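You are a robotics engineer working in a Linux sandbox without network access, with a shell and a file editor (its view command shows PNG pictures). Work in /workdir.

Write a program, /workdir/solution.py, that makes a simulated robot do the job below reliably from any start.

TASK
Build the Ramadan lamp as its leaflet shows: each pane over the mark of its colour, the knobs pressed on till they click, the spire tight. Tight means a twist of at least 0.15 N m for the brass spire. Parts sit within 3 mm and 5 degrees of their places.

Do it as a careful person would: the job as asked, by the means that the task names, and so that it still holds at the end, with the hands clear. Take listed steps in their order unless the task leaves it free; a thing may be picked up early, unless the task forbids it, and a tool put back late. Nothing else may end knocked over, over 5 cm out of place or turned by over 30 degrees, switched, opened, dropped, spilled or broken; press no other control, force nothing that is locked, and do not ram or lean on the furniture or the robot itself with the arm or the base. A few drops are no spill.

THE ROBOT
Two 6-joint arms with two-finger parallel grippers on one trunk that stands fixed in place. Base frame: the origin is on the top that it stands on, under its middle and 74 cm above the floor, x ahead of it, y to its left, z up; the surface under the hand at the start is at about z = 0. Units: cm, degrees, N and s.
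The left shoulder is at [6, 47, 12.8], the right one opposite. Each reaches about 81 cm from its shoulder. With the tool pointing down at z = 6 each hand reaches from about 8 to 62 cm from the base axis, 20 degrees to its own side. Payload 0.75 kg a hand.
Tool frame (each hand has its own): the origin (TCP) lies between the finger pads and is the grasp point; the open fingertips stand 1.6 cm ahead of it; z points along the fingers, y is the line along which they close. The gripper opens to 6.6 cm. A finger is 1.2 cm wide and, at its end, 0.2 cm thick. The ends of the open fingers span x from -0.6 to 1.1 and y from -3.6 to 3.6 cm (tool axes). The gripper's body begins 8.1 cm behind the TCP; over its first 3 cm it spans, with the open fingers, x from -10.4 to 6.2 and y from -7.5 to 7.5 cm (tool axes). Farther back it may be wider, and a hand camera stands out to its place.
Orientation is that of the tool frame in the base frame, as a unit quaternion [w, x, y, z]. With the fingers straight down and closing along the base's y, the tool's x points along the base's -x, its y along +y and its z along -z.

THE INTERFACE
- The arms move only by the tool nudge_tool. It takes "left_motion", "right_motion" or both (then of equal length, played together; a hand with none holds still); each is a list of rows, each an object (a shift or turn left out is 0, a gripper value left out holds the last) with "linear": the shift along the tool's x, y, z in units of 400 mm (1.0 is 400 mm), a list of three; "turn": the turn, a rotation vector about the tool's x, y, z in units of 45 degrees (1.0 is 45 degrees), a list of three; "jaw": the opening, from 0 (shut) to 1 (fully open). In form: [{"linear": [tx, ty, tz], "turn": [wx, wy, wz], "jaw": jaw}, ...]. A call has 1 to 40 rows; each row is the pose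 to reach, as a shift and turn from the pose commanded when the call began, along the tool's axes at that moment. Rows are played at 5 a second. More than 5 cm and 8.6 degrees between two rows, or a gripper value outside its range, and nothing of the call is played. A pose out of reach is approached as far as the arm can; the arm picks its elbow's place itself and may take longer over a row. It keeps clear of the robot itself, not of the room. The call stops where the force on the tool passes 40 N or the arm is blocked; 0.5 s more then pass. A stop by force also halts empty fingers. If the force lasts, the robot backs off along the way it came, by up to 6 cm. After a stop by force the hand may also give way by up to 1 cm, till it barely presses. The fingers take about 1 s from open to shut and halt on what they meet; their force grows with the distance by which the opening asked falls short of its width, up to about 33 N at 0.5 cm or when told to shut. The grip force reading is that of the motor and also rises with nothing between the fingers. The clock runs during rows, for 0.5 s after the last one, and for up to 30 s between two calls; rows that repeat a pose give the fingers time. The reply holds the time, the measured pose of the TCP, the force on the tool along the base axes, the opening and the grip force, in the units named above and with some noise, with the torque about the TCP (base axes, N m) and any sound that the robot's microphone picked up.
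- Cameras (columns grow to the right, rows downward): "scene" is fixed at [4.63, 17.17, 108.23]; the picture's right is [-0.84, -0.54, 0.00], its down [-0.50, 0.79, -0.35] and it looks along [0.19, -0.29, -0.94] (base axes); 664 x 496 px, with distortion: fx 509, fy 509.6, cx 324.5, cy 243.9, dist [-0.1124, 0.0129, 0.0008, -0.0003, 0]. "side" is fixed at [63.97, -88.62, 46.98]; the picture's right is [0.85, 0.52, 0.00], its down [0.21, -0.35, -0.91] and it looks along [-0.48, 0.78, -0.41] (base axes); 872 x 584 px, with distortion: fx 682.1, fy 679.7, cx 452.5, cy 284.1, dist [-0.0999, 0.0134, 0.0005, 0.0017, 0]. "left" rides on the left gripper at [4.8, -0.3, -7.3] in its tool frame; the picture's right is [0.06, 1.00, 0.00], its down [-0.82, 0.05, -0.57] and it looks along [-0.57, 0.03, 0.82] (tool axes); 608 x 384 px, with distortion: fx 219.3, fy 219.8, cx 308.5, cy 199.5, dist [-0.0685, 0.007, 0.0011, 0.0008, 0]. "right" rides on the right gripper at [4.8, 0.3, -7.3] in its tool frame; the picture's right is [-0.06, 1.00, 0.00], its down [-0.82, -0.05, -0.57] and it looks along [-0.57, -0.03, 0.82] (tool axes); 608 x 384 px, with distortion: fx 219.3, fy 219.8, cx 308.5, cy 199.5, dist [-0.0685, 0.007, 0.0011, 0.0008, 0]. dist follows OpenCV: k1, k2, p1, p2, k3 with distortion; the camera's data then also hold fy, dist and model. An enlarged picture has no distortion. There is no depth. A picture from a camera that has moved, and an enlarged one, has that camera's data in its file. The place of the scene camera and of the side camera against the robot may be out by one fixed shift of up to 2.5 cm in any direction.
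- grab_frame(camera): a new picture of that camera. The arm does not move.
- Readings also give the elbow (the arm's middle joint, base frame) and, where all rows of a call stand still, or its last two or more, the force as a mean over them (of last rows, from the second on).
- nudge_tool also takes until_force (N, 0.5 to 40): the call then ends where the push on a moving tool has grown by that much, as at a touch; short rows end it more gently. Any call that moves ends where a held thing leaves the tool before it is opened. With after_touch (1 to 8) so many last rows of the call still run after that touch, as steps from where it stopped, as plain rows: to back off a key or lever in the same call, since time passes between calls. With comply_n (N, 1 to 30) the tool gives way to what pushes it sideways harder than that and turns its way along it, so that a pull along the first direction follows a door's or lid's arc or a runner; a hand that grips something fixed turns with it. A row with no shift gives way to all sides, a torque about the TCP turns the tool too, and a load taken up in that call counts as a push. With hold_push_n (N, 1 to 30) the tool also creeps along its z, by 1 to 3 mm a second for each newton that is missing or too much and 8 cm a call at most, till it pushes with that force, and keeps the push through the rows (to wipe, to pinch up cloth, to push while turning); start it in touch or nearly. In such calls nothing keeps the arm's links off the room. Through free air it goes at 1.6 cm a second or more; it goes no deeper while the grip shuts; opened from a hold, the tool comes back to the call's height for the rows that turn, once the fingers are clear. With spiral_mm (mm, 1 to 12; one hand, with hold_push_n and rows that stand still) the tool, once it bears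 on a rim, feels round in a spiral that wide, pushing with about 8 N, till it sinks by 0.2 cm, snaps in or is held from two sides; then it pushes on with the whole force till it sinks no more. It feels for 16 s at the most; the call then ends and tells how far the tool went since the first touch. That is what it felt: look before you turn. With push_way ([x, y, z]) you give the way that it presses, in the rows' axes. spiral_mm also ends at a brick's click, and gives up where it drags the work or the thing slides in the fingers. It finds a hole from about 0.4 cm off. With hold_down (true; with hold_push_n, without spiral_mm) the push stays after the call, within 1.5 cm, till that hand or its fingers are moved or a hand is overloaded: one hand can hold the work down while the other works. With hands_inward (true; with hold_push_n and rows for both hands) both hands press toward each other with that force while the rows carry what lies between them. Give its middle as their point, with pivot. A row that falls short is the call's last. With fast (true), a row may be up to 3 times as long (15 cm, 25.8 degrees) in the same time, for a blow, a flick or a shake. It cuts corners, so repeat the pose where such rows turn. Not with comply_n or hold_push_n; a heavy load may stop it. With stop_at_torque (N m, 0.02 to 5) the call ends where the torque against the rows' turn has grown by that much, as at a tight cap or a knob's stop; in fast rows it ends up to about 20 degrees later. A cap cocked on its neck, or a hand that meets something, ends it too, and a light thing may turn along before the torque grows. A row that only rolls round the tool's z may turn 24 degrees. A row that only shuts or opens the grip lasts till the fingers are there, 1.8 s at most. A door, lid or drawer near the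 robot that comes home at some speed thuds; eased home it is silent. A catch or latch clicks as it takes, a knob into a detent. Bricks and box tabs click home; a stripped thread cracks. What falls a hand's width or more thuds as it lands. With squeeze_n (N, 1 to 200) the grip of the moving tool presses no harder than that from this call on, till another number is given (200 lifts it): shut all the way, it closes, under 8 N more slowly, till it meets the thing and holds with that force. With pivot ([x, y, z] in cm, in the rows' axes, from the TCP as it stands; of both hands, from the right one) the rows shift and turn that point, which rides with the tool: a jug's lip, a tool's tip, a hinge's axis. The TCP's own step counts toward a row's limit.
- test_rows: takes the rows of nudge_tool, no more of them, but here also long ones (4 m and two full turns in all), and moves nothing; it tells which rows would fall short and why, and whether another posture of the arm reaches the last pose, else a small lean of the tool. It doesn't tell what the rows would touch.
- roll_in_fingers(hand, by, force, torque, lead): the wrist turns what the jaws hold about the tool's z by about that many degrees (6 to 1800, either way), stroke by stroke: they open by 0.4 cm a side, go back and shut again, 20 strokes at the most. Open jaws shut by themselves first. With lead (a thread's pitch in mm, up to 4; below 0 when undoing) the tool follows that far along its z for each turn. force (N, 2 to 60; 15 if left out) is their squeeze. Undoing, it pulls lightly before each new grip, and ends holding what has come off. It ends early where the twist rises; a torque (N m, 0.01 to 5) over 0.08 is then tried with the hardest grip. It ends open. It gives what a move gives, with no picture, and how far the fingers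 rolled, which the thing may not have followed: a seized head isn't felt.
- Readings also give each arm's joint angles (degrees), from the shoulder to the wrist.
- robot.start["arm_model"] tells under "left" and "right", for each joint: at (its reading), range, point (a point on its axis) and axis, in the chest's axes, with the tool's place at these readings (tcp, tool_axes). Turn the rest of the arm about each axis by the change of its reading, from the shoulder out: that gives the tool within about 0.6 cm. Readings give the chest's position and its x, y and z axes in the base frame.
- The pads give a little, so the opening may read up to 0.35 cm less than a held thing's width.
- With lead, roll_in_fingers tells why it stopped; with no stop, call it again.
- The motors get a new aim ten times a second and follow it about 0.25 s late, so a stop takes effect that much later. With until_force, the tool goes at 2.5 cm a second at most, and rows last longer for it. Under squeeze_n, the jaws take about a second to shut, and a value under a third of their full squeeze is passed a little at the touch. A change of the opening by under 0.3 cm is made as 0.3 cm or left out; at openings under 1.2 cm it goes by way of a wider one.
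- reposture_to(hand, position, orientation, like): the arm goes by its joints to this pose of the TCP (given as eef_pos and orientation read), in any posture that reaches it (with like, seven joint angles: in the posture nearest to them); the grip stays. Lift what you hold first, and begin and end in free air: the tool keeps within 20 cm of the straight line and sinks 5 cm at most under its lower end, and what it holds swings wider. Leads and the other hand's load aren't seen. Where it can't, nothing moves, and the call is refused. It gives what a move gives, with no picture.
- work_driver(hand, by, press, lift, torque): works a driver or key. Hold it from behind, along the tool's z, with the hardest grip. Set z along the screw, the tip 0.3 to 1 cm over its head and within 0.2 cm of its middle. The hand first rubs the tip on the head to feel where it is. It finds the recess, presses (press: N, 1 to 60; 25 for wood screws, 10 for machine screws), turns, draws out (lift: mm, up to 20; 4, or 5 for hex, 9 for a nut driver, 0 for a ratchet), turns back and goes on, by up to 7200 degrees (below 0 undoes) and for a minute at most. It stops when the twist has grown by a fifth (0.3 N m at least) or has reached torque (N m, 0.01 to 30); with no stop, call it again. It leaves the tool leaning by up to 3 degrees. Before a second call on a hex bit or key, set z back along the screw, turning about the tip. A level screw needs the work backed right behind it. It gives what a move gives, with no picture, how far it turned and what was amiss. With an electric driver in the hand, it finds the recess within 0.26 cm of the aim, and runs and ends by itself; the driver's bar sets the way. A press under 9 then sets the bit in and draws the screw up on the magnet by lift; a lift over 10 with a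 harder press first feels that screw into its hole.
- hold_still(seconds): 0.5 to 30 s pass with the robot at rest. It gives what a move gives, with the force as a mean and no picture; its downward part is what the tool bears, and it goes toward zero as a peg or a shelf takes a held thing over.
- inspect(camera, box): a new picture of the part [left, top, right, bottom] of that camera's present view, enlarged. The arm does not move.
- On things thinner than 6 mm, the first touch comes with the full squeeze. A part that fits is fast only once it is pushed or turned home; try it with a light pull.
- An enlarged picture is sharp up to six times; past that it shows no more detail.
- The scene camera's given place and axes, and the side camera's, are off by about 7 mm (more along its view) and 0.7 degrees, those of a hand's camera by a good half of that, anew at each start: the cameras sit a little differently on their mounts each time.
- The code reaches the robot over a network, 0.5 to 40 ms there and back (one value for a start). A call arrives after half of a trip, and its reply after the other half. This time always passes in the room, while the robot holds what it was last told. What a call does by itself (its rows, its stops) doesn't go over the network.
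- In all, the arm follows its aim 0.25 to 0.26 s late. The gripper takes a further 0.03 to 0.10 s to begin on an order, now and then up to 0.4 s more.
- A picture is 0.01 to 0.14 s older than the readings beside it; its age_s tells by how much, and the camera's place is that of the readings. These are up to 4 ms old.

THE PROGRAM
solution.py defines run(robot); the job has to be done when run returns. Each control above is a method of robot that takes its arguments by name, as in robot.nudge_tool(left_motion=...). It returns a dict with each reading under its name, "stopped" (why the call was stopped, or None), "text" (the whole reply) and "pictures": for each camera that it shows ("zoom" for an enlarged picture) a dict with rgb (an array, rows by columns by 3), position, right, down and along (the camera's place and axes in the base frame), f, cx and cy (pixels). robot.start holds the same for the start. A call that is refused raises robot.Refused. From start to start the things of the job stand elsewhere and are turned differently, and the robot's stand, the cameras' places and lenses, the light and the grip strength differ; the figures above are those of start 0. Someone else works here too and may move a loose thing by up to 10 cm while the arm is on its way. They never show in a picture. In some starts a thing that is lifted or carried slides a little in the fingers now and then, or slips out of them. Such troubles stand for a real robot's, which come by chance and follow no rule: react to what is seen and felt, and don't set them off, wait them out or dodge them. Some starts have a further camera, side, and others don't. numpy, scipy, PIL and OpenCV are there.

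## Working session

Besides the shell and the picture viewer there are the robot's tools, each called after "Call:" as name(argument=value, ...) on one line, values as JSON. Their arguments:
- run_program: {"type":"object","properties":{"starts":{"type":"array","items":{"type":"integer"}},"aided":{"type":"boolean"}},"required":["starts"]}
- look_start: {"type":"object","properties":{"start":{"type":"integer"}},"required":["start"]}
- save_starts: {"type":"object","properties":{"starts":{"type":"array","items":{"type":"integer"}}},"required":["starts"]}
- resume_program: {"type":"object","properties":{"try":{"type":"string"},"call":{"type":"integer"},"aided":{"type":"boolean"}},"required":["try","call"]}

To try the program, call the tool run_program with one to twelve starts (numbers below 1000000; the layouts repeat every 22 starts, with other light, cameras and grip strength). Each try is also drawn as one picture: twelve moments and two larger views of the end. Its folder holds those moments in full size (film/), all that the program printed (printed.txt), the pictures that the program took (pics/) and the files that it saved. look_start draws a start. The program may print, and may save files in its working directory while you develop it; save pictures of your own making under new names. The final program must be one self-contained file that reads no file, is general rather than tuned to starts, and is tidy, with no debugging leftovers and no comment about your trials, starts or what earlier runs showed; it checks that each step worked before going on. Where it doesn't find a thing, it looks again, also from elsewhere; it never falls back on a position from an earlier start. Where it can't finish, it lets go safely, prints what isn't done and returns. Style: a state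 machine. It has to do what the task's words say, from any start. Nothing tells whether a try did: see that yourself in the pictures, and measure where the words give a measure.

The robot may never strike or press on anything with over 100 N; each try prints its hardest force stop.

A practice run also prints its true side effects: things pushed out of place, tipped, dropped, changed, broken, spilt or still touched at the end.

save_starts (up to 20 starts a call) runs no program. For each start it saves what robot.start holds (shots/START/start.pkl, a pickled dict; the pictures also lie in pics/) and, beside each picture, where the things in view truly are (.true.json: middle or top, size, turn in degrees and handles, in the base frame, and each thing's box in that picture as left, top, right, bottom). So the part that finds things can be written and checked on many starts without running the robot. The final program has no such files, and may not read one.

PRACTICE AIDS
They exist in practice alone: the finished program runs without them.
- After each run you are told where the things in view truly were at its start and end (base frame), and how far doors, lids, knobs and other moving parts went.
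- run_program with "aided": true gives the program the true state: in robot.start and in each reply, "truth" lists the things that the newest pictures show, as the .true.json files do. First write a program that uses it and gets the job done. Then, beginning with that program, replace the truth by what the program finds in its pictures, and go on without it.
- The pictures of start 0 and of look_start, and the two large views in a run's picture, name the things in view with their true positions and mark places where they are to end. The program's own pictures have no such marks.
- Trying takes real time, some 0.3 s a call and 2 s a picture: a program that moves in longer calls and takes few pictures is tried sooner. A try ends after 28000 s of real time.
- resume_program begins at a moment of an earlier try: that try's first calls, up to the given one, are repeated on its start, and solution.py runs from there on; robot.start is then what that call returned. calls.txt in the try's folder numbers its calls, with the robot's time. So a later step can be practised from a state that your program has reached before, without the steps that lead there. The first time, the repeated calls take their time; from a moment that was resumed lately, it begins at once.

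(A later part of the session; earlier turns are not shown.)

```bash
cd /workdir; cat src/a_geometry.py src/c_shapes.py
```

```text
"""Builds the Ramadan lamp: candle, panes, collar, knobs, dome, two beads and the spire.

Both arms are first calibrated on pictures of the lamp's frame and the table is surveyed. Then a
state machine takes one part after the other: it finds the part, plans a grip that suits both the
place where it lies and its seat (by way of the table if there is none), measures it in the fingers
against the lamp, feeds it in and checks the result. Lengths are in cm, angles in degrees and poses
are 4 x 4 matrices.
"""
import itertools
from dataclasses import dataclass
from functools import lru_cache

import cv2
import numpy as np
from scipy.spatial.transform import Rotation

cv2.setNumThreads(1)

# ---------------------------------------------------------------------------------------- geometry

X, Y, Z = 0, 1, 2
UP = np.array([0.0, 0.0, 1.0])
COS30 = np.cos(np.pi / 6)
inv = np.linalg.inv


def norm(v):
    return np.linalg.norm(v, axis=-1)


def unit(v):
    return v / (norm(v)[..., None] + 1e-12)


def wrap(angle, period=360):
    return (angle + period / 2) % period - period / 2


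def turn(axis, angle):
    """Rotations about a coordinate axis; angle may be an array."""
    a = np.radians(np.asarray(angle, float))
    i, j = (axis + 1) % 3, (axis + 2) % 3
    pose = np.zeros(a.shape + (4, 4))
    pose[..., axis, axis] = pose[..., 3, 3] = 1
    pose[..., i, i] = pose[..., j, j] = np.cos(a)
    pose[..., j, i] = np.sin(a)
    pose[..., i, j] = -np.sin(a)
    return pose


def shift(x=0.0, y=0.0, z=0.0):
    xyz = np.stack(np.broadcast_arrays(x, y, z), -1)
    pose = np.tile(np.eye(4), xyz.shape[:-1] + (1, 1))
    pose[..., :3, 3] = xyz
    return pose


def motion(six):
    """Poses from shifts and rotation vectors."""
    six = np.asarray(six, float)
    pose = shift(*np.moveaxis(six[..., :3], -1, 0))
    matrices = Rotation.from_rotvec(six[..., 3:].reshape(-1, 3), degrees=True).as_matrix()
    pose[..., :3, :3] = matrices.reshape(six.shape[:-1] + (3, 3))
    return pose


def six_of(pose):
    """The inverse of motion."""
    vectors = Rotation.from_matrix(pose[..., :3, :3].reshape(-1, 3, 3)).as_rotvec(degrees=True)
    return np.concatenate([pose[..., :3, 3], vectors.reshape(pose.shape[:-2] + (3,))], -1)


def carry(pose, points):
    """Points, given in the axes of one or many poses, in the axes that those are given in."""
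    points = np.asarray(points, float)
    if points.ndim == 1:
        return pose[..., :3, :3] @ points + pose[..., :3, 3]
    return points @ np.swapaxes(pose[..., :3, :3], -1, -2) + pose[..., None, :3, 3]


def between(first, last, shares):
    """Poses on the straight way from one pose to another."""
    return first @ motion(np.multiply.outer(shares, six_of(inv(first) @ last)))


def heading(v):
    return np.degrees(np.arctan2(v[..., 1], v[..., 0]))


def lean(pose):
    """Angle between a pose's z axis and the vertical."""
    return np.degrees(np.arccos(np.clip(pose[..., 2, 2], -1, 1)))


def grid(*axes):
    """All combinations of the given values, one array for each axis."""
    return [a.ravel() for a in np.meshgrid(*axes, indexing="ij")]


def least_squares(residuals, size, rounds=6):
    """Gauss-Newton from zero; residuals takes and gives one row for each trial."""
    x = np.zeros(size)
    trials = np.vstack([np.zeros(size), 1e-3 * np.eye(size)])
    for _ in range(rounds):
        r = residuals(x + trials)
        x = x - np.linalg.lstsq((r[1:] - r[0]).T / 1e-3, r[0], rcond=None)[0]
    return x


class Setback(Exception):
    """A step has not worked."""
from a_geometry import *

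# ------------------------------------------------------------------------------------------ shapes


class Shape:
    """A body made of flat faces."""

    def __init__(self, *lofts):
        """Each loft is a stack of rings of corners, bottom first and counterclockwise."""
        corners, faces = [], []
        for rings in lofts:
            rings = np.asarray(rings, float)
            index = len(corners) + np.arange(rings[..., 0].size).reshape(rings.shape[:2])
            ahead = np.roll(index, -1, 1)
            faces += list(np.stack([index[:-1], ahead[:-1], ahead[1:], index[1:]], -1).reshape(-1, 4))
            if not np.allclose(rings[0], rings[-1]):
                faces += [index[0, ::-1], index[-1]]
            corners += list(rings.reshape(-1, 3))
        self.corners = np.array(corners)
        self.middle = (self.corners.min(0) + self.corners.max(0)) / 2
        self.radius = norm(self.corners - self.middle).max()
        self.normals = unit(np.array([np.cross(self.corners[f], self.corners[np.roll(f, -1)]).sum(0) for f in faces]))
        sides = {}
        for number, face in enumerate(faces):
            for pair in zip(face, np.roll(face, -1)):
                sides.setdefault(tuple(sorted(pair)), []).append(number)
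        self.edges = np.array(list(sides))
        self.beside = self.normals[[(s[0], s[-1]) for s in sides.values()]]  # of the faces at each edge
        self.creased = np.sum(self.beside[:, 0] * self.beside[:, 1], -1) < 0.9
        self.triangles = np.array([(f[0], a, b) for f in faces for a, b in zip(f[1:], f[2:])])
        self.skins = {}

    def skin(self, spacing):
        """Points all over the surface."""
        if spacing not in self.skins:
            points = []
            for a, b, c in self.corners[self.triangles]:
                u, v = grid(*[np.linspace(0, 1, int(2 * max(norm(side), norm(c - a)) / spacing) + 2) if long else
                              np.linspace(0, 1, int(2 * norm(side) / spacing) + 2)
                              for side, long in ((b - a, True), (c - b, False))])
                points.append(a + np.outer(u, b - a) + np.outer(u * v, c - b))
            points = np.vstack([self.corners] + points)
            self.skins[spacing] = points[np.unique(np.round(points / spacing), axis=0, return_index=True)[1]]
        return self.skins[spacing]

    def hides(self, pose, points):
        """Which points lie behind the shape; pose and points are in a camera's axes."""
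        middle, hidden = carry(pose, self.middle), np.zeros(len(points), bool)
        near = (norm(np.cross(unit(points), middle)) < self.radius) & (norm(points) > norm(middle) - self.radius)
        if near.any():
            triangles = carry(pose, self.corners)[self.triangles]
            triangles = triangles[np.linalg.det(triangles) < -1e-6]
            weights = inv(triangles.transpose(0, 2, 1)).astype(np.float32) @ points[near].T.astype(np.float32)
            hidden[near] = np.any((weights.min(1) >= 0) & (weights.sum(1) > 1 + 0.04 / norm(points[near])), 0)
        return hidden


def lathe(profile, sides=24, pose=np.eye(4)):
    angles = np.arange(sides) * 2 * np.pi / sides
    return carry(pose, [np.stack([r * np.cos(angles), r * np.sin(angles), np.full(sides, z)], 1) for r, z in profile])


def hexagon(profile):
    """A six-sided loft from distances to the flats; a corner lies on the x axis."""
    return lathe([(flat / COS30, z) for flat, z in profile], 6)


def slabs(*levels):
    """A four-sided loft from (x0, x1, y0, y1, z)."""
    return np.array([[(x0, y0, z), (x1, y0, z), (x1, y1, z), (x0, y1, z)] for x0, x1, y0, y1, z in levels], float)


def box(x0, x1, y0, y1, z0, z1):
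    return slabs((x0, x1, y0, y1, z0), (x0, x1, y0, y1, z1))


DECK, POST_TOP, PIN_TOP, PIN_CIRCLE, PANE_PLANE, WOOD_TOP = 3.6, 12.7, 14.6, 6.466, 5.6, 1.2


def frame_shape():
    lofts = [hexagon([(7.4, 0), (7.4, 0.6), (4.465, 2.2)]), hexagon([(6.7, 2.6), (6.7, DECK)]),
             lathe([(2, DECK), (2, 4.86), (1.55, 4.86), (1.55, DECK), (2, DECK)])]
    for corner in turn(Z, np.arange(0, 360, 60)):
        lofts.append(lathe([(0.25, POST_TOP), (0.25, PIN_TOP - 0.115), (0.135, PIN_TOP)], 12, corner @ shift(PIN_CIRCLE)))
        lofts.append(carry(corner @ turn(Z, 30), box(5.8, 6.05, -2.3, 2.3, DECK, 4.2)))
        for wall, rim in (((5.8, 6.1), (5.95, 6.1)), ((5.1, 5.4), (5.1, 5.25))):
            for side in (1, -1):
                rings = [[(inner, -2.3, z), (inner, -inner / 3 ** 0.5, z), (outer, -outer / 3 ** 0.5, z), (outer, -2.3, z)]
                         for (inner, outer), z in ((wall, DECK), (wall, POST_TOP - 0.42), (rim, POST_TOP))]
                lofts.append(carry(corner @ turn(Z, 30 * side), np.multiply(rings, (1, side, 1))[:, ::side]))
    return Shape(*lofts)


def bored(profile, bore, chamfer, depth):
    """A turned part with a chamfered hole in its underside."""
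    inside = [(bore, depth), (bore, chamfer - bore), (chamfer, 0)]
    return Shape(lathe(inside[2:] + profile + inside))


FRAME = frame_shape()
CANDLE = Shape(lathe([(1.3, 0), (1.5, 0.2), (1.5, 6.8), (1.3, 7), (0.2, 7), (0.4, 7.55), (0.1, 8.6)]))
PANE = Shape(box(-2.7, 2.7, -0.15, 0.15, 0, 9))
COLLAR = Shape(hexagon([(4.4, 0), (6.9, 0), (6.9, 1), (4.4, 1), (4.4, 0)]))
KNOB = bored([(0.65, 0), (0.65, 1.42), (0.1, 2.4), (0.01, 2.4)], 0.28, 0.37, 1.0)
DOME = Shape(hexagon([(4.1, 0), (4.3, 0.7)]), hexagon([(4.8, 0.7), (4.5, 2.4), (3.5, 3.8), (1.1, 5.6)]),
             lathe([(1.1, 5.6), (1.1, 7.2)]), lathe([(0.3, 7.2), (0.3, 11.6), (0.2, 11.7)], 12))
BLUE_BEAD = bored([(1, 0), (1.5, 0.6), (1.5, 1.6), (1, 2.2), (0.45, 2.2)], 0.33, 0.45, 2.08)
WHITE_BEAD = bored([(0.73, 0), (1.1, 0.46), (1.1, 1.14), (0.73, 1.6), (0.45, 1.6)], 0.33, 0.45, 1.48)
SPIRE = bored([(0.9, 0), (1.25, 0.24), (1.25, 1.24), (0.49, 1.83), (0.1, 4.02), (0.01, 4.02)], 0.3, 0.42, 1.0)
BOARD = Shape(box(-13, 13, -2.5, 2.5, 0, WOOD_TOP),
              *[lathe([(0.2, WOOD_TOP), (0.2, 2)], 8, shift(x)) for x in np.arange(-10.5, 11, 4.2)])
RACK = Shape(box(-3.6, 3.6, -12.1, 12.1, 0, WOOD_TOP),
             *[box(-3.4, 3.4, y - 0.25, y + 0.25, WOOD_TOP, 2.7) for y in np.add(*grid(np.arange(-10.5, 11, 4.2), (-0.8, 0.8)))])
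LEAFLET = Shape(slabs((0, 17, -21.3, 21.3, 0), (0, 17, -21.3, 21.3, 0.6), (15, 17, -21.3, 21.3, 38)))

PAD = np.array([0.33, 0.0, 1.55])  # the middle of the fingertips in the tool's axes
FINGER = slabs((-1.9, 1.9, 0.8, 2.75, -7.4), (-2.7, 3.0, 0.65, 2.85, -5.0), (-2.15, 2.2, 0.45, 2.5, -3.3),
               (-0.15, 0.83, 0, 0.2, PAD[2]))
FINGERS = {1: Shape(FINGER), -1: Shape((FINGER * (1, -1, 1))[:, ::-1])}
PALM = Shape(box(-2, 2, -7.5, 7.5, -10, -7.4), box(-3, 3, -7.5, 7.5, -10, -9), box(-3.8, 3, -3, 3, -20, -9),
             box(-10.6, -3.8, -2.3, 2.3, -13.5, -8.6), box(2, 6.3, -0.8, 0.8, -9.4, -7.2))


def fingers(width):
    """The two fingers as (shape, pose in the tool's axes)."""
    return [(shape, shift(y=side * width / 2)) for side, shape in FINGERS.items()]
```

```bash
cd /workdir; cat src/b_arm.py
```

```text
from c_shapes import *

# -------------------------------------------------------------------------------------------- arms

ELBOW, FOREARM, HAND = (5.955, 0.0, 30.0), 30.0, 20.0
LOWEST = np.array([-170, -98, 32, -165, 14, -168])  # keeps off the stops and the singular postures
HIGHEST = np.array([170, 66, 172, 165, 121, 168])
PLAY = np.array([0.1, 0.55, 0.4, 0.1, 0.18, 0.1])  # how far friction lets each joint trail its aim
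JAW = 6.6


def links(q):
    """Poses of the elbow, the wrist and the tool against the shoulder."""
    q = np.moveaxis(np.asarray(q, float), -1, 0)
    elbow = turn(Z, q[0]) @ turn(Y, q[1]) @ shift(*ELBOW) @ turn(Y, q[2])
    wrist = elbow @ shift(z=FOREARM) @ turn(Z, q[3]) @ turn(Y, q[4])
    return elbow, wrist, wrist @ turn(Z, q[5]) @ shift(z=HAND)


def joints_for(tool):
    """Joint angles for tool poses against the shoulder; NaN where they are out of reach."""
    wrist = tool[..., :3, 3] - HAND * tool[..., :3, 2]
    upper, offset = np.hypot(ELBOW[0], ELBOW[2]), np.arctan2(ELBOW[0], ELBOW[2])
    with np.errstate(invalid="ignore"):
        bend = np.arccos((norm(wrist) ** 2 - upper ** 2 - FOREARM ** 2) / (2 * upper * FOREARM))
    q1 = heading(wrist)
    q2 = np.degrees(np.arctan2(norm(wrist[..., :2]), wrist[..., 2]) - offset
                    - np.arctan2(FOREARM * np.sin(bend), upper + FOREARM * np.cos(bend)))
    q3 = np.degrees(bend + offset)
    rest = turn(Y, -q2 - q3) @ turn(Z, -q1) @ tool
    q6 = np.degrees(np.arctan2(rest[..., 2, 1], -rest[..., 2, 0]))
    return np.stack([q1, q2, q3, heading(rest[..., :3, 2]), lean(rest), q6], -1)


def allowed(q):
    return np.all((q >= LOWEST) & (q <= HIGHEST), -1)


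def weight_on_joints(q):
    """The pattern of gravity's torque on each joint."""
    elbow, wrist, tool = links(q)
    pull = np.cross(tool[..., :3, 2], -UP)
    fore = np.sin(np.radians(q[..., 1] + q[..., 2]))
    pitch = np.sum(pull * elbow[..., :3, 1], -1)
    return np.stack([0 * fore, np.sin(np.radians(q[..., 1] + 11)) + 0.6 * fore + 0.2 * pitch,
                     fore + 0.4 * pitch, np.sum(pull * elbow[..., :3, 2], -1),
                     np.sum(pull * wrist[..., :3, 1], -1),
                     np.sum(np.cross(tool[..., :3, 0], -UP) * tool[..., :3, 2], -1)], -1)


def camera_pose(picture):
    axes = np.transpose([picture["right"], picture["down"], picture["along"]])
    pose = shift(*picture["position"])
    pose[:3, :3] = Rotation.from_matrix(axes).as_matrix()
    return pose


class Arm:
    """One arm: where it truly is, and how to get it to a pose in spite of sag and friction."""

    def __init__(self, robot, side):
        self.robot, self.side = robot, side
        model = robot.start["arm_model"][side]
        self.shoulder = shift(*np.add(model["point"][1], np.round(robot.start["chest position"], 1)))
        self.signs = np.ones(6)
        self.signs[[0, 3, 5]] = np.sign(model["axis"][0][2])
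        self.errors = np.zeros((4, 6))  # of the shoulder, joint zeros, joint sag and camera mount
        self.read(robot.start)
        self.aim, self.way, self.lead = self.q.copy(), np.zeros(6), 0.0
        self.lens = {key: robot.start["pictures"][side][key] for key in ("f", "cx", "cy")}
        self.lens["size"] = robot.start["pictures"][side]["rgb"].shape[1::-1]
        self.mount = inv(self.as_read(self.q)) @ camera_pose(robot.start["pictures"][side])
        self.held = None  # the part in the fingers
        self.grip = None  # its pose in the tool's axes

    def read(self, reply):
        """Takes in a reply; the rounded joint angles are refined by the tool's pose."""
        def value(name):
            return np.array(reply[f"{self.side}_{name}"], float)
        pose = shift(*value("eef_pos"))
        pose[:3, :3] = Rotation.from_quat(np.roll(value("orientation"), -1)).as_matrix()
        rough = np.delete(value("joint angles"), 2) * self.signs
        spread = np.repeat([0.008, 0.04], 3)
        self.q = rough + least_squares(
            lambda d: np.hstack([d / 0.03, six_of(inv(pose) @ self.as_read(rough + d)) / spread]), 6, 1)
        self.width, self.force = float(value("gripper_width")), value("wrist_force")
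        self.reply = reply

    def as_read(self, q):
        return self.shoulder @ links(q)[2]

    def links(self, q, errors=None):
        """True poses of the elbow, the wrist and the tool at these joint readings."""
        base, zeros, sag, _ = np.moveaxis(self.errors if errors is None else errors, -2, 0)
        return [self.shoulder @ motion(base) @ link for link in links(q + zeros + sag * weight_on_joints(q))]

    @property
    def tool(self):
        return self.links(self.q)[2]

    @property
    def bodies(self):
        """The hand as (shape, pose)."""
        tool = self.tool
        return [(PALM, tool)] + [(shape, tool @ pose) for shape, pose in fingers(self.width)]

    @property
    def eye(self):
        """True pose of the camera in the tool's axes."""
        return self.mount @ motion(self.errors[3])

    def solve(self, tool):
        """Joint readings at which the tool truly has these poses."""
        base, zeros, sag, _ = self.errors
        q = joints_for(inv(self.shoulder @ motion(base)) @ tool) - zeros
        return q - sag * weight_on_joints(q - sag * weight_on_joints(q))

    def play(self, aims, opening=None, **options):
        """Sends joint aims as rows of tool poses."""
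        for first in range(0, len(aims), 40):
            batch = np.array(aims[first:first + 40])
            steps = six_of(inv(self.as_read(self.aim)) @ self.as_read(batch))
            rows = [{"linear": (s[:3] / 40).tolist(), "turn": (s[3:] / 45).tolist()} for s in steps]
            if opening is not None:
                rows[0]["jaw"] = float(np.clip(opening / JAW, 0, 1))
            self.read(self.robot.nudge_tool(**{f"{self.side}_motion": rows}, **options))
            self.aim = batch[-1]
            if self.reply["stopped"] or "out of reach" in self.reply["text"]:
                self.aim, self.way = self.q.copy(), np.zeros(6)
                raise Setback(f"the {self.side} arm was stopped: {self.reply['stopped'] or 'out of reach'}")

    def follow(self, route, stride=3.5, opening=None):
        """Goes through joint readings; the aim leads each joint by its friction."""
        route = np.vstack([self.q, route])
        centre = self.aim - self.q - PLAY * self.way
        aims = [self.aim]
        for here, there in zip(route, route[1:]):
            self.way = np.where(abs(there - here) > 0.06, np.sign(there - here), self.way)
            aims += list(np.linspace(aims[-1], there + centre + PLAY * self.way, 21)[1:])
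        poses = self.as_read(np.array(aims))
        steps = six_of(inv(poses[:-1]) @ poses[1:])
        effort = np.cumsum([0, *np.maximum(norm(steps[:, :3]) / stride, norm(steps[:, 3:]) / 7) + 1e-9])
        count = int(effort[-1]) + 1
        marks = np.linspace(0, effort[-1], count + 1)[1:]
        if count > 2:
            marks = np.sort([*marks, 0.3 * marks[0], marks[-1] - 0.3 * marks[0]])
        self.play(np.transpose([np.interp(marks, effort, a) for a in np.transpose(aims)]), opening)

    def step_to(self, tool, stride=2.0):
        """Goes straight to a true pose, once."""
        start = self.tool
        count = int(norm(tool[:3, 3] - start[:3, 3]) / 2) + 1
        route = self.solve(between(start, tool, np.linspace(0, 1, count + 1)[1:]))
        if not np.isfinite(route).all() or abs(route - self.q).max() > 90:
            raise Setback(f"the {self.side} arm cannot reach on a straight way")
        self.follow(route, stride)

    def miss(self, tool, point=(0, 0, 0)):
        """By how much a point of the tool is off the place that it has at that pose."""
        return carry(self.tool, point) - carry(tool, point)

    def settle(self, tool, within=0.1, point=(0, 0, 0), tries=6):
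        for _ in range(tries):
            if norm(self.miss(tool, point)) < within:
                break
            self.step_to(tool)

    def feed(self, tool, way=UP, point=PAD, step=0.15, push=0.4, steer=True, beyond=0.0):
        """Goes to a pose from the side way, in short steps, and up to beyond past it. With steer it keeps a point
        on its line, else it leaves that to a guide. It ends where it trails its aim by push; gives the distance left."""
        self.lead = 0.0
        for _ in range(150):
            miss = self.miss(tool, point)
            left, aside = miss @ way, miss - (miss @ way) * way
            if left < 0.04 - beyond or self.lead > push:
                break
            ahead = min(step, left + beyond + 0.02) * (0.35 if steer and norm(aside) > 0.13 else 1)
            goal = shift(*0.4 * aside + (left - ahead) * way) @ tool if steer else shift(*-ahead * way) @ self.tool
            self.step_to(goal, 1.0)
            self.lead += self.miss(goal, point) @ way
        return left

    def ease(self, way=UP):
        """Takes back the push that feed has built up."""
        if self.lead > 0.1:
            self.play([self.aim + self.solve(shift(*self.lead * way) @ self.tool) - self.solve(self.tool)])
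        self.lead = 0.0

    def set_jaw(self, opening, **options):
        self.play([self.aim] * 2, opening, **options)
```

```bash
cd /workdir; cat src/d_vision.py src/e_room.py
```

```text
from b_arm import *

# ------------------------------------------------------------------------------------------ vision


def ramp(value, low, high):
    return np.clip((value - low) / (high - low), 0, 1)


TABLE_HUE = np.array([-0.23, 0.11], np.float32)  # logarithms of red and of blue over green


def sample(image, pixels):
    flat = pixels.reshape(-1, pixels.shape[-2], 2).astype(np.float32)
    values = cv2.remap(image, flat, None, cv2.INTER_LINEAR, borderMode=cv2.BORDER_REPLICATE)
    return values.reshape(pixels.shape[:-1] + image.shape[2:])


class View:
    """An undistorted picture of a hand camera."""

    def __init__(self, arm, picture):
        self.arm, self.rgb = arm, picture["rgb"]
        self.focal, self.centre = picture["f"], np.array([picture["cx"], picture["cy"]])
        self.size = np.array(self.rgb.shape[1::-1])
        self.q = joints_for(inv(arm.shoulder) @ camera_pose(picture) @ inv(arm.mount))
        self.width = arm.width
        self.place()

    def place(self):
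        """Puts the camera, and the fingers in front of it, where the calibration has them."""
        tool = self.arm.links(self.q)[2]
        self.pose = tool @ self.arm.eye
        self.blockers = [(shape, tool @ pose) for shape, pose in fingers(self.width)]

    def pixels(self, points):
        local = carry(inv(self.pose), points)
        return local[..., :2] / np.maximum(local[..., 2:], 0.1) * self.focal + self.centre

    def inside(self, pixels, border=3):
        return np.all((pixels >= border) & (pixels < self.size - 1 - border), -1)

    def scale(self, point):
        """Pixels to the cm at a point."""
        return self.focal / np.maximum(carry(inv(self.pose), point)[..., 2], 1)

    def hidden(self, points, bodies):
        local, hidden = carry(inv(self.pose), points), np.zeros(len(points), bool)
        for shape, pose in bodies:
            hidden[~hidden] = shape.hides(inv(self.pose) @ pose, local[~hidden])
        return hidden

    @lru_cache(12)
    def smooth(self, sigma=0.8):
        return cv2.GaussianBlur(self.rgb.astype(np.float32), (0, 0), sigma)

    @lru_cache(12)
    def tint(self, colour):
        """How much each pixel has a colour, from 0 to 1; the table serves as the standard."""
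        logs = np.log(self.smooth() + 6)
        hue, light = logs[..., ::2] - logs[..., 1:2], logs[..., 1]
        table = norm(hue[::6, ::6] - TABLE_HUE) < 0.13
        table.flat[0] |= not table.any()
        warm, cold = np.moveaxis(hue - (np.median(hue[::6, ::6][table], 0) if table.mean() > 0.05 else TABLE_HUE), -1, 0)
        light = light - np.median(light[::6, ::6][table])
        if colour == "brass":
            return ramp(warm - cold, 0.64, 1.04) * ramp(warm, 0.98, 0.78) * ramp(warm, 0.08, 0.23)
        if colour == "red":
            return ramp(warm, 0.5, 0.75) * ramp(warm + cold, -0.1, 0.15)
        if colour == "green":
            return ramp(warm, 0.15, 0) * ramp(warm + cold, -0.2, -0.45)
        if colour == "blue":
            return ramp(cold, 0.12, 0.35)
        if colour == "table":
            return ramp(np.hypot(warm, cold), 0.24, 0.14) * ramp(light, -1.0, -0.7)
        pale = ramp(warm, 0.08, 0.18) * ramp(warm, 0.6, 0.5) * ramp(cold, -0.75, -0.55)
        if colour == "white":
            return pale * ramp(light, -0.3, 0.35)
        wood = pale * ramp(cold, -0.12, -0.22) * ramp(light, 0.75, 0.55)
        return wood if colour == "wood" else np.maximum(wood, np.maximum(self.tint("red"), self.tint("green")))

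    def silhouette(self, bodies):
        mask = np.zeros(self.size[::-1], np.uint8)
        for shape, pose in bodies:
            local = carry(inv(self.pose) @ pose, shape.corners)
            corners = local[shape.triangles]
            showing = (corners[..., 2].max(1) > 0.5) & (np.linalg.det(corners) < 0)
            for triangle in np.round(8 * self.pixels(carry(pose, shape.corners))).astype(np.int32)[shape.triangles[showing]]:
                cv2.fillConvexPoly(mask, triangle, 1, shift=3)
        return mask

    def uncovered(self, bodies):
        """A mask of the pixels that show neither these bodies nor the fingers."""
        return 1 - cv2.dilate(self.silhouette(self.blockers + list(bodies)), np.ones((5, 5), np.uint8))

    def edges(self, shape, pose, others, spacing, outline_only=False):
        """Points on the visible edges (in the shape's axes) and the edges' normals in the picture."""
        ends = shape.corners[shape.edges]
        facing = np.einsum("eki,ei->ek", shape.beside, carry(inv(pose), self.pose[:3, 3]) - ends[:, 0]) > 0
        chosen = facing[:, 0] != facing[:, 1]
        if not outline_only:
            chosen |= shape.creased & facing.all(1)
        ends, outward = ends[chosen], shape.beside[chosen].sum(1)
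        tips = self.pixels(carry(pose, ends))
        astray = np.any((tips.max(1) < 0) | (tips.min(1) > self.size), 1)
        lengths = np.minimum(norm(tips[:, 1] - tips[:, 0]), 2000) * ~astray
        total = np.cumsum(lengths)
        marks = np.arange(spacing / 2, lengths.sum(), spacing)
        edge = np.searchsorted(total, marks)
        along = ends[edge, 1] - ends[edge, 0]
        points = ends[edge, 1] - along * ((total[edge] - marks) / lengths[edge])[:, None]
        world = carry(pose, points)
        pixels = self.pixels(world)
        normals = unit(self.pixels(carry(pose, points + 0.001 * along)) - pixels)[:, ::-1] * (1, -1)
        normals *= np.sign(np.sum(normals * (self.pixels(carry(pose, points + 0.01 * outward[edge])) - pixels), 1))[:, None]
        keep = self.inside(pixels)
        keep[keep] = ~self.hidden(world[keep], self.blockers + list(others) + [(shape, pose)])
        if outline_only:
            beyond = np.c_[(pixels + 2 * normals - self.centre) / self.focal, np.ones(len(pixels))] * 500
            keep[keep] = ~shape.hides(inv(self.pose) @ pose, beyond[keep])
        return points[keep], normals[keep]

    def nearest_edges(self, pixels, normals, reach):
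        """How far along each normal the likeliest change of colour lies, and whether there is one."""
        pitch = max(0.5, reach / 12)
        offsets, image = np.arange(-14, 15) * pitch, self.smooth(max(0.8, round(0.7 * pitch, 1)))
        line = pixels[:, None] + normals[:, None] * offsets[:, None]
        across = (normals[:, ::-1] * (1, -1))[:, None] * 1.5 * max(pitch, 1)
        profile = sum(sample(image, line + side * across) for side in (-1, 0, 1)) / 3
        slope = norm(profile[:, 2:] - profile[:, :-2]) / (2 * pitch)
        peaks = (slope[:, 1:-1] >= slope[:, 2:]) & (slope[:, 1:-1] > slope[:, :-2])
        merit = np.sqrt(slope[:, 1:-1]) * peaks * np.exp(-0.5 * (offsets[2:-2] / (0.6 * reach)) ** 2)
        best = merit.argmax(1)
        left, top, right = (slope[np.arange(len(best)), best + k] for k in range(3))
        finer = np.clip(0.5 * (left - right) / np.minimum(left - 2 * top + right, -1e-6), -0.5, 0.5)
        return offsets[best + 2] + pitch * finer, ramp(top * max(pitch, 1), 1.0, 5.0) * peaks.any(1)


def match_outline(shape, colour, pose, views, spread, axes, others=(), blurs=(0.8, 0.4, 0.2, 0.1)):
    """Searches at random for the pose at which the outline best parts the colour from the rest.

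    spread holds the doubts in shift and turn along the given axes. Gives the pose and the mean contrast.
    """
    chance, tints = np.random.default_rng(0), [view.tint(colour) for view in views]
    for blur in np.repeat(blurs, 2):
        steps = chance.normal(size=(300, 6)) * spread * blur / blurs[0] * np.linspace(0, 1, 300)[:, None]
        moves = axes @ motion(steps) @ inv(axes)
        score, count = np.zeros(len(steps)), 0
        for view, image in zip(views, tints):
            scale = view.scale(carry(pose, shape.middle))
            points, normals = view.edges(shape, pose, others, max(2.0, shape.radius * scale / 20), True)
            if len(points):
                reach = max(1.0, blur * scale)
                image = cv2.blur(image, (2 * int(reach) + 1,) * 2)
                pixels = view.pixels(carry(moves @ pose, points))
                contrast = sample(image, pixels - normals * reach) - sample(image, pixels + normals * reach)
                score += np.sum(contrast * view.inside(pixels, 0), 1)
                count += len(points)
        pose, axes = moves[score.argmax()] @ pose, moves[score.argmax()] @ axes
    return pose, score.max() / (count + 5)


@dataclass
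class Sighting:
    """A shape in a view. The doubts with the listed numbers move it, the first one first."""
    view: View
    shape: Shape
    pose: np.ndarray
    others: list
    doubts: tuple = (0,)
    agreeing: float = 0.0  # the share of its edges that the picture bears out
    points: int = 0


def match_together(sightings, doubts, reaches=(0.3, 0.2, 0.12, 0.08, 0.06)):
    """Draws the shapes' edges onto those in the pictures. For each doubt (axes, spread) it gives the motion found."""
    axes, spread = np.array([d[0] for d in doubts]), np.concatenate([d[1] for d in doubts])
    x = np.zeros(len(spread))
    for reach in reaches:
        moves = axes @ motion((x + np.vstack([0 * x, 1e-3 * np.eye(len(x))])).reshape(len(x) + 1, -1, 6)) @ inv(axes)
        found = [np.zeros((0, len(x) + 5))]
        for number, sighting in enumerate(sightings):
            view, trials = sighting.view, sighting.pose
            for doubt in sighting.doubts:
                trials = moves[:, doubt] @ trials
            scale = view.scale(carry(trials[0], sighting.shape.middle))
            spacing = np.clip(sighting.shape.radius * scale / 30, 2, 8)
            points, normals = view.edges(sighting.shape, trials[0], sighting.others, spacing)
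            if len(points):
                world = carry(trials, points)
                pixels, scale = view.pixels(world), view.scale(world[0])
                offsets, strength = view.nearest_edges(pixels[0], normals, max(2.0, reach * np.median(scale)))
                slopes = np.sum((pixels[1:] - pixels[0]) * normals, -1) / 1e-3
                columns = [*slopes / scale, offsets / scale, strength, np.maximum(0.015, 0.6 / scale), max(1, len(points) / 50), number]
                found.append(np.transpose(np.broadcast_arrays(*columns)))
        slopes, (offsets, strength, noise, crowding, owner) = np.vstack(found)[:, :len(x)], np.vstack(found)[:, len(x):].T
        step = np.zeros(len(x))
        for tolerance in (0.6, 0.3, 0.2, 0.15):
            misfit = (offsets - slopes @ step) / np.maximum(tolerance * reach, noise)
            weights = strength / (1 + misfit ** 2) ** 2 / noise ** 2 / crowding
            step = np.linalg.solve(slopes.T * weights @ slopes + np.diag(spread ** -2.0), slopes.T * weights @ offsets - x / spread ** 2)
        x = x + step
    for number, sighting in enumerate(sightings):
        sighting.points = np.sum(owner == number)
        sighting.agreeing = np.sum((strength * (abs(offsets - slopes @ step) < 2 * noise))[owner == number]) / (sighting.points + 5)
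    return axes @ motion(x.reshape(-1, 6)) @ inv(axes)


def agreeing(sightings):
    return sum(s.agreeing * s.points for s in sightings) / max(1, sum(s.points for s in sightings))


def match_edges(shape, pose, views, spread, axes, others=(), **options):
    """The same for one shape; gives its pose and the share of its edges that the pictures bear out."""
    sightings = [Sighting(view, shape, pose, others) for view in views]
    return match_together(sightings, [(axes, spread)], **options)[0] @ pose, agreeing(sightings)


def overlap(shape, colour, poses, views, others=()):
    """For each pose, how well the shape's silhouette and the patch of its colour coincide, from 0 to 1."""
    common, either = np.zeros(len(poses)), np.full(len(poses), 1e-6)
    for view in views:
        masks = [view.silhouette([(shape, pose)]) for pose in poses]
        reach = 2 * int(0.4 * view.scale(carry(poses[0], shape.middle))) + 3
        window = (cv2.dilate(np.max(masks, 0), np.ones((reach, reach), np.uint8)) & view.uncovered(others)) > 0
        tint, area = view.tint(colour)[window], view.scale(carry(poses[0], shape.middle)) ** 2
        common += [np.minimum(mask[window], tint).sum() / area for mask in masks]
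        either += [np.maximum(mask[window], tint).sum() / area for mask in masks]
    return common / either


def photograph(arm, point=None, radius=0.0):
    """A picture by the arm's camera: all of its view, or enlarged round a point."""
    size = np.array(arm.lens["size"], float)
    middle, half = size / 2, size / 2
    if point is not None:
        local = carry(inv(arm.tool @ arm.eye), point)
        half = half * np.clip(arm.lens["f"] * radius / local[2] / half[1], 1 / 6, 1)
        middle = np.clip(local[:2] / local[2] * arm.lens["f"] + (arm.lens["cx"], arm.lens["cy"]), half, size - half)
    reply = arm.robot.inspect(camera=arm.side, box=[*(middle - half).tolist(), *(middle + half).tolist()])
    return View(arm, reply["pictures"]["zoom"])
from d_vision import *

# ------------------------------------------------------------------------------- keeping clear

CELL, CORNER, CELLS = 0.2, np.array([-16.0, -76.0]), (440, 760)  # the map's rows run along x
MARGINS = (0.0, 0.2, 0.4, 0.8, 1.4, 2.2)
ROOM = 1.3  # kept round a travelling arm
PALM_POINTS = PALM.skin(1.8)
FOREARM_POINTS = Shape(box(-2.5, 2.5, -2.5, 2.5, 8, FOREARM + 2)).skin(4.0)


def disc(radius):
    return cv2.getStructuringElement(cv2.MORPH_ELLIPSE, (2 * round(radius / CELL) + 1,) * 2)


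def cells(points):
    index = np.clip(np.round((np.nan_to_num(points[..., :2]) - CORNER) / CELL).astype(int), 0, np.subtract(CELLS, 1))
    return index[..., 0], index[..., 1]


def map_points():
    """x and y of every cell of the map."""
    return np.moveaxis(np.indices(CELLS, np.float32), 0, -1) * CELL + CORNER.astype(np.float32)


def footprint(shape, pose, margin):
    """A mask of the map's cells under a shape and within a margin of it."""
    outline = cv2.convexHull(np.transpose(cells(carry(pose, shape.corners)))[:, ::-1].astype(np.int32))
    return cv2.dilate(cv2.fillConvexPoly(np.zeros(CELLS, np.uint8), outline, 1), disc(margin)) > 0


@lru_cache
def finger_points(width):
    return np.vstack([carry(pose, shape.skin(0.6)) for shape, pose in fingers(width)])


class Obstacles:
    """A height map of all that stands on the table."""

    def __init__(self, heights, bodies=()):
        heights = heights.copy()
        for shape, pose in bodies:
            points = carry(pose, shape.skin(0.14))
            np.maximum.at(heights, cells(points), points[:, 2].astype(np.float32))
        heights[heights <= 0] = -9
        self.layers = np.stack([cv2.dilate(heights, disc(margin)) for margin in MARGINS[1:]], -1)

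    def gap(self, points):
        """The least distance from each set of points to an obstacle, up to the widest margin."""
        above = np.maximum(points[..., 2:].astype(np.float32) - self.layers[cells(points)], 0)
        return np.minimum(np.hypot(above.min(-2, initial=99), MARGINS[:-1]).min(-1), MARGINS[-1])


def coarse_points(arm, q):
    """Few points that lie within 3 cm of every part of the hand and the forearm."""
    elbow, _, tool = arm.links(q)
    hand = [(0, 0, z) for z in range(0, -21, -4)] + [(0, y, z) for y in (-5, 5) for z in (-4, -9)] + [(-8, 0, -10), (4, 0, -9)]
    return np.concatenate([carry(tool, hand), carry(elbow, [(0, 0, z) for z in range(0, 30, 5)])], -2)


def gaps(arm, q, obstacles, width):
    """At each of these joint readings, the room round the fingers and round the rest of the arm."""
    tips, body = [np.zeros(0)], [np.zeros(0)]
    for first in range(0, len(q), 200):
        elbow, _, tool = arm.links(q[first:first + 200])
        palm = carry(inv(elbow) @ tool, PALM_POINTS)
        folded = np.any((norm(palm[..., :2]) < 4.2) & (palm[..., 2] < FOREARM - 7.5), -1)
        points = np.concatenate([carry(tool, PALM_POINTS), carry(elbow, FOREARM_POINTS)], -2)
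        body.append(np.minimum(obstacles.gap(points), points[..., 2].min(-1)) * ~folded)
        tips.append(obstacles.gap(carry(tool, finger_points(round(width, 1)))))
    return np.concatenate(tips), np.concatenate(body)


def is_clear(arm, q, obstacles, other, load):
    """At each of these joint readings, whether the arm and its load have room to travel."""
    q = np.atleast_2d(q)
    clear = allowed(q)
    q = q[clear]
    tool = arm.links(q)[2]
    good = (np.minimum(*gaps(arm, q, obstacles, arm.width)) >= ROOM) & (carry(tool, PAD)[:, 2] >= 3.5)
    if load is not None:
        points = carry(tool, load)
        good &= (obstacles.gap(points) >= ROOM) & (points[..., 2].min(-1) >= 3)
    if other is not None:
        good &= apart(arm, q, other) > 9
    clear[clear] = good
    return clear


def apart(arm, q, other):
    return norm(coarse_points(arm, q)[:, :, None] - coarse_points(other, other.q)).min((1, 2), initial=99)


def find_route(starts, goals, clear):
    """Corners of a way in joint space on which clear holds. starts and goals hold the two ends, each followed by
    places above it; failing a way over those, two trees grow toward each other."""
    def free(a, b):
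        return clear(np.linspace(a, b, int(abs(b - a).max() / 1.5) + 3)[1:-1]).all()

    start, goal, chance = starts[0], goals[0], np.random.default_rng()
    if free(start, goal):
        return [goal]
    trees = [[[ends[0]]] + [[ends[0], q] for q in ends[1:] if clear(q)[0] and free(ends[0], q)] for ends in (starts, goals)]
    for out, home in sorted(itertools.product(*trees), key=lambda pair: sum(norm(b[-1] - b[0]) for b in pair))[1:]:
        if free(out[-1], home[-1]):
            return (out + home[::-1])[1:]
    for attempt in range(600):
        grown, waiting = trees[attempt % 2], trees[1 - attempt % 2]
        target = start + (goal - start) * chance.random() + chance.normal((0, -12, -8, 0, 0, 0), (20, 18, 18, 20, 20, 30))
        branch = min(grown, key=lambda b: norm(b[-1] - target))
        target = branch[-1] + (target - branch[-1]) * chance.choice([0.25, 1])
        if clear(target)[0] and free(branch[-1], target):
            grown.append(branch + [target])
            partner = min(waiting, key=lambda b: norm(b[-1] - target))
            if free(target, partner[-1]):
                return (grown[-1] + partner[::-1])[::1 if attempt % 2 == 0 else -1][1:]
    raise Setback("no free way for the arm")
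```

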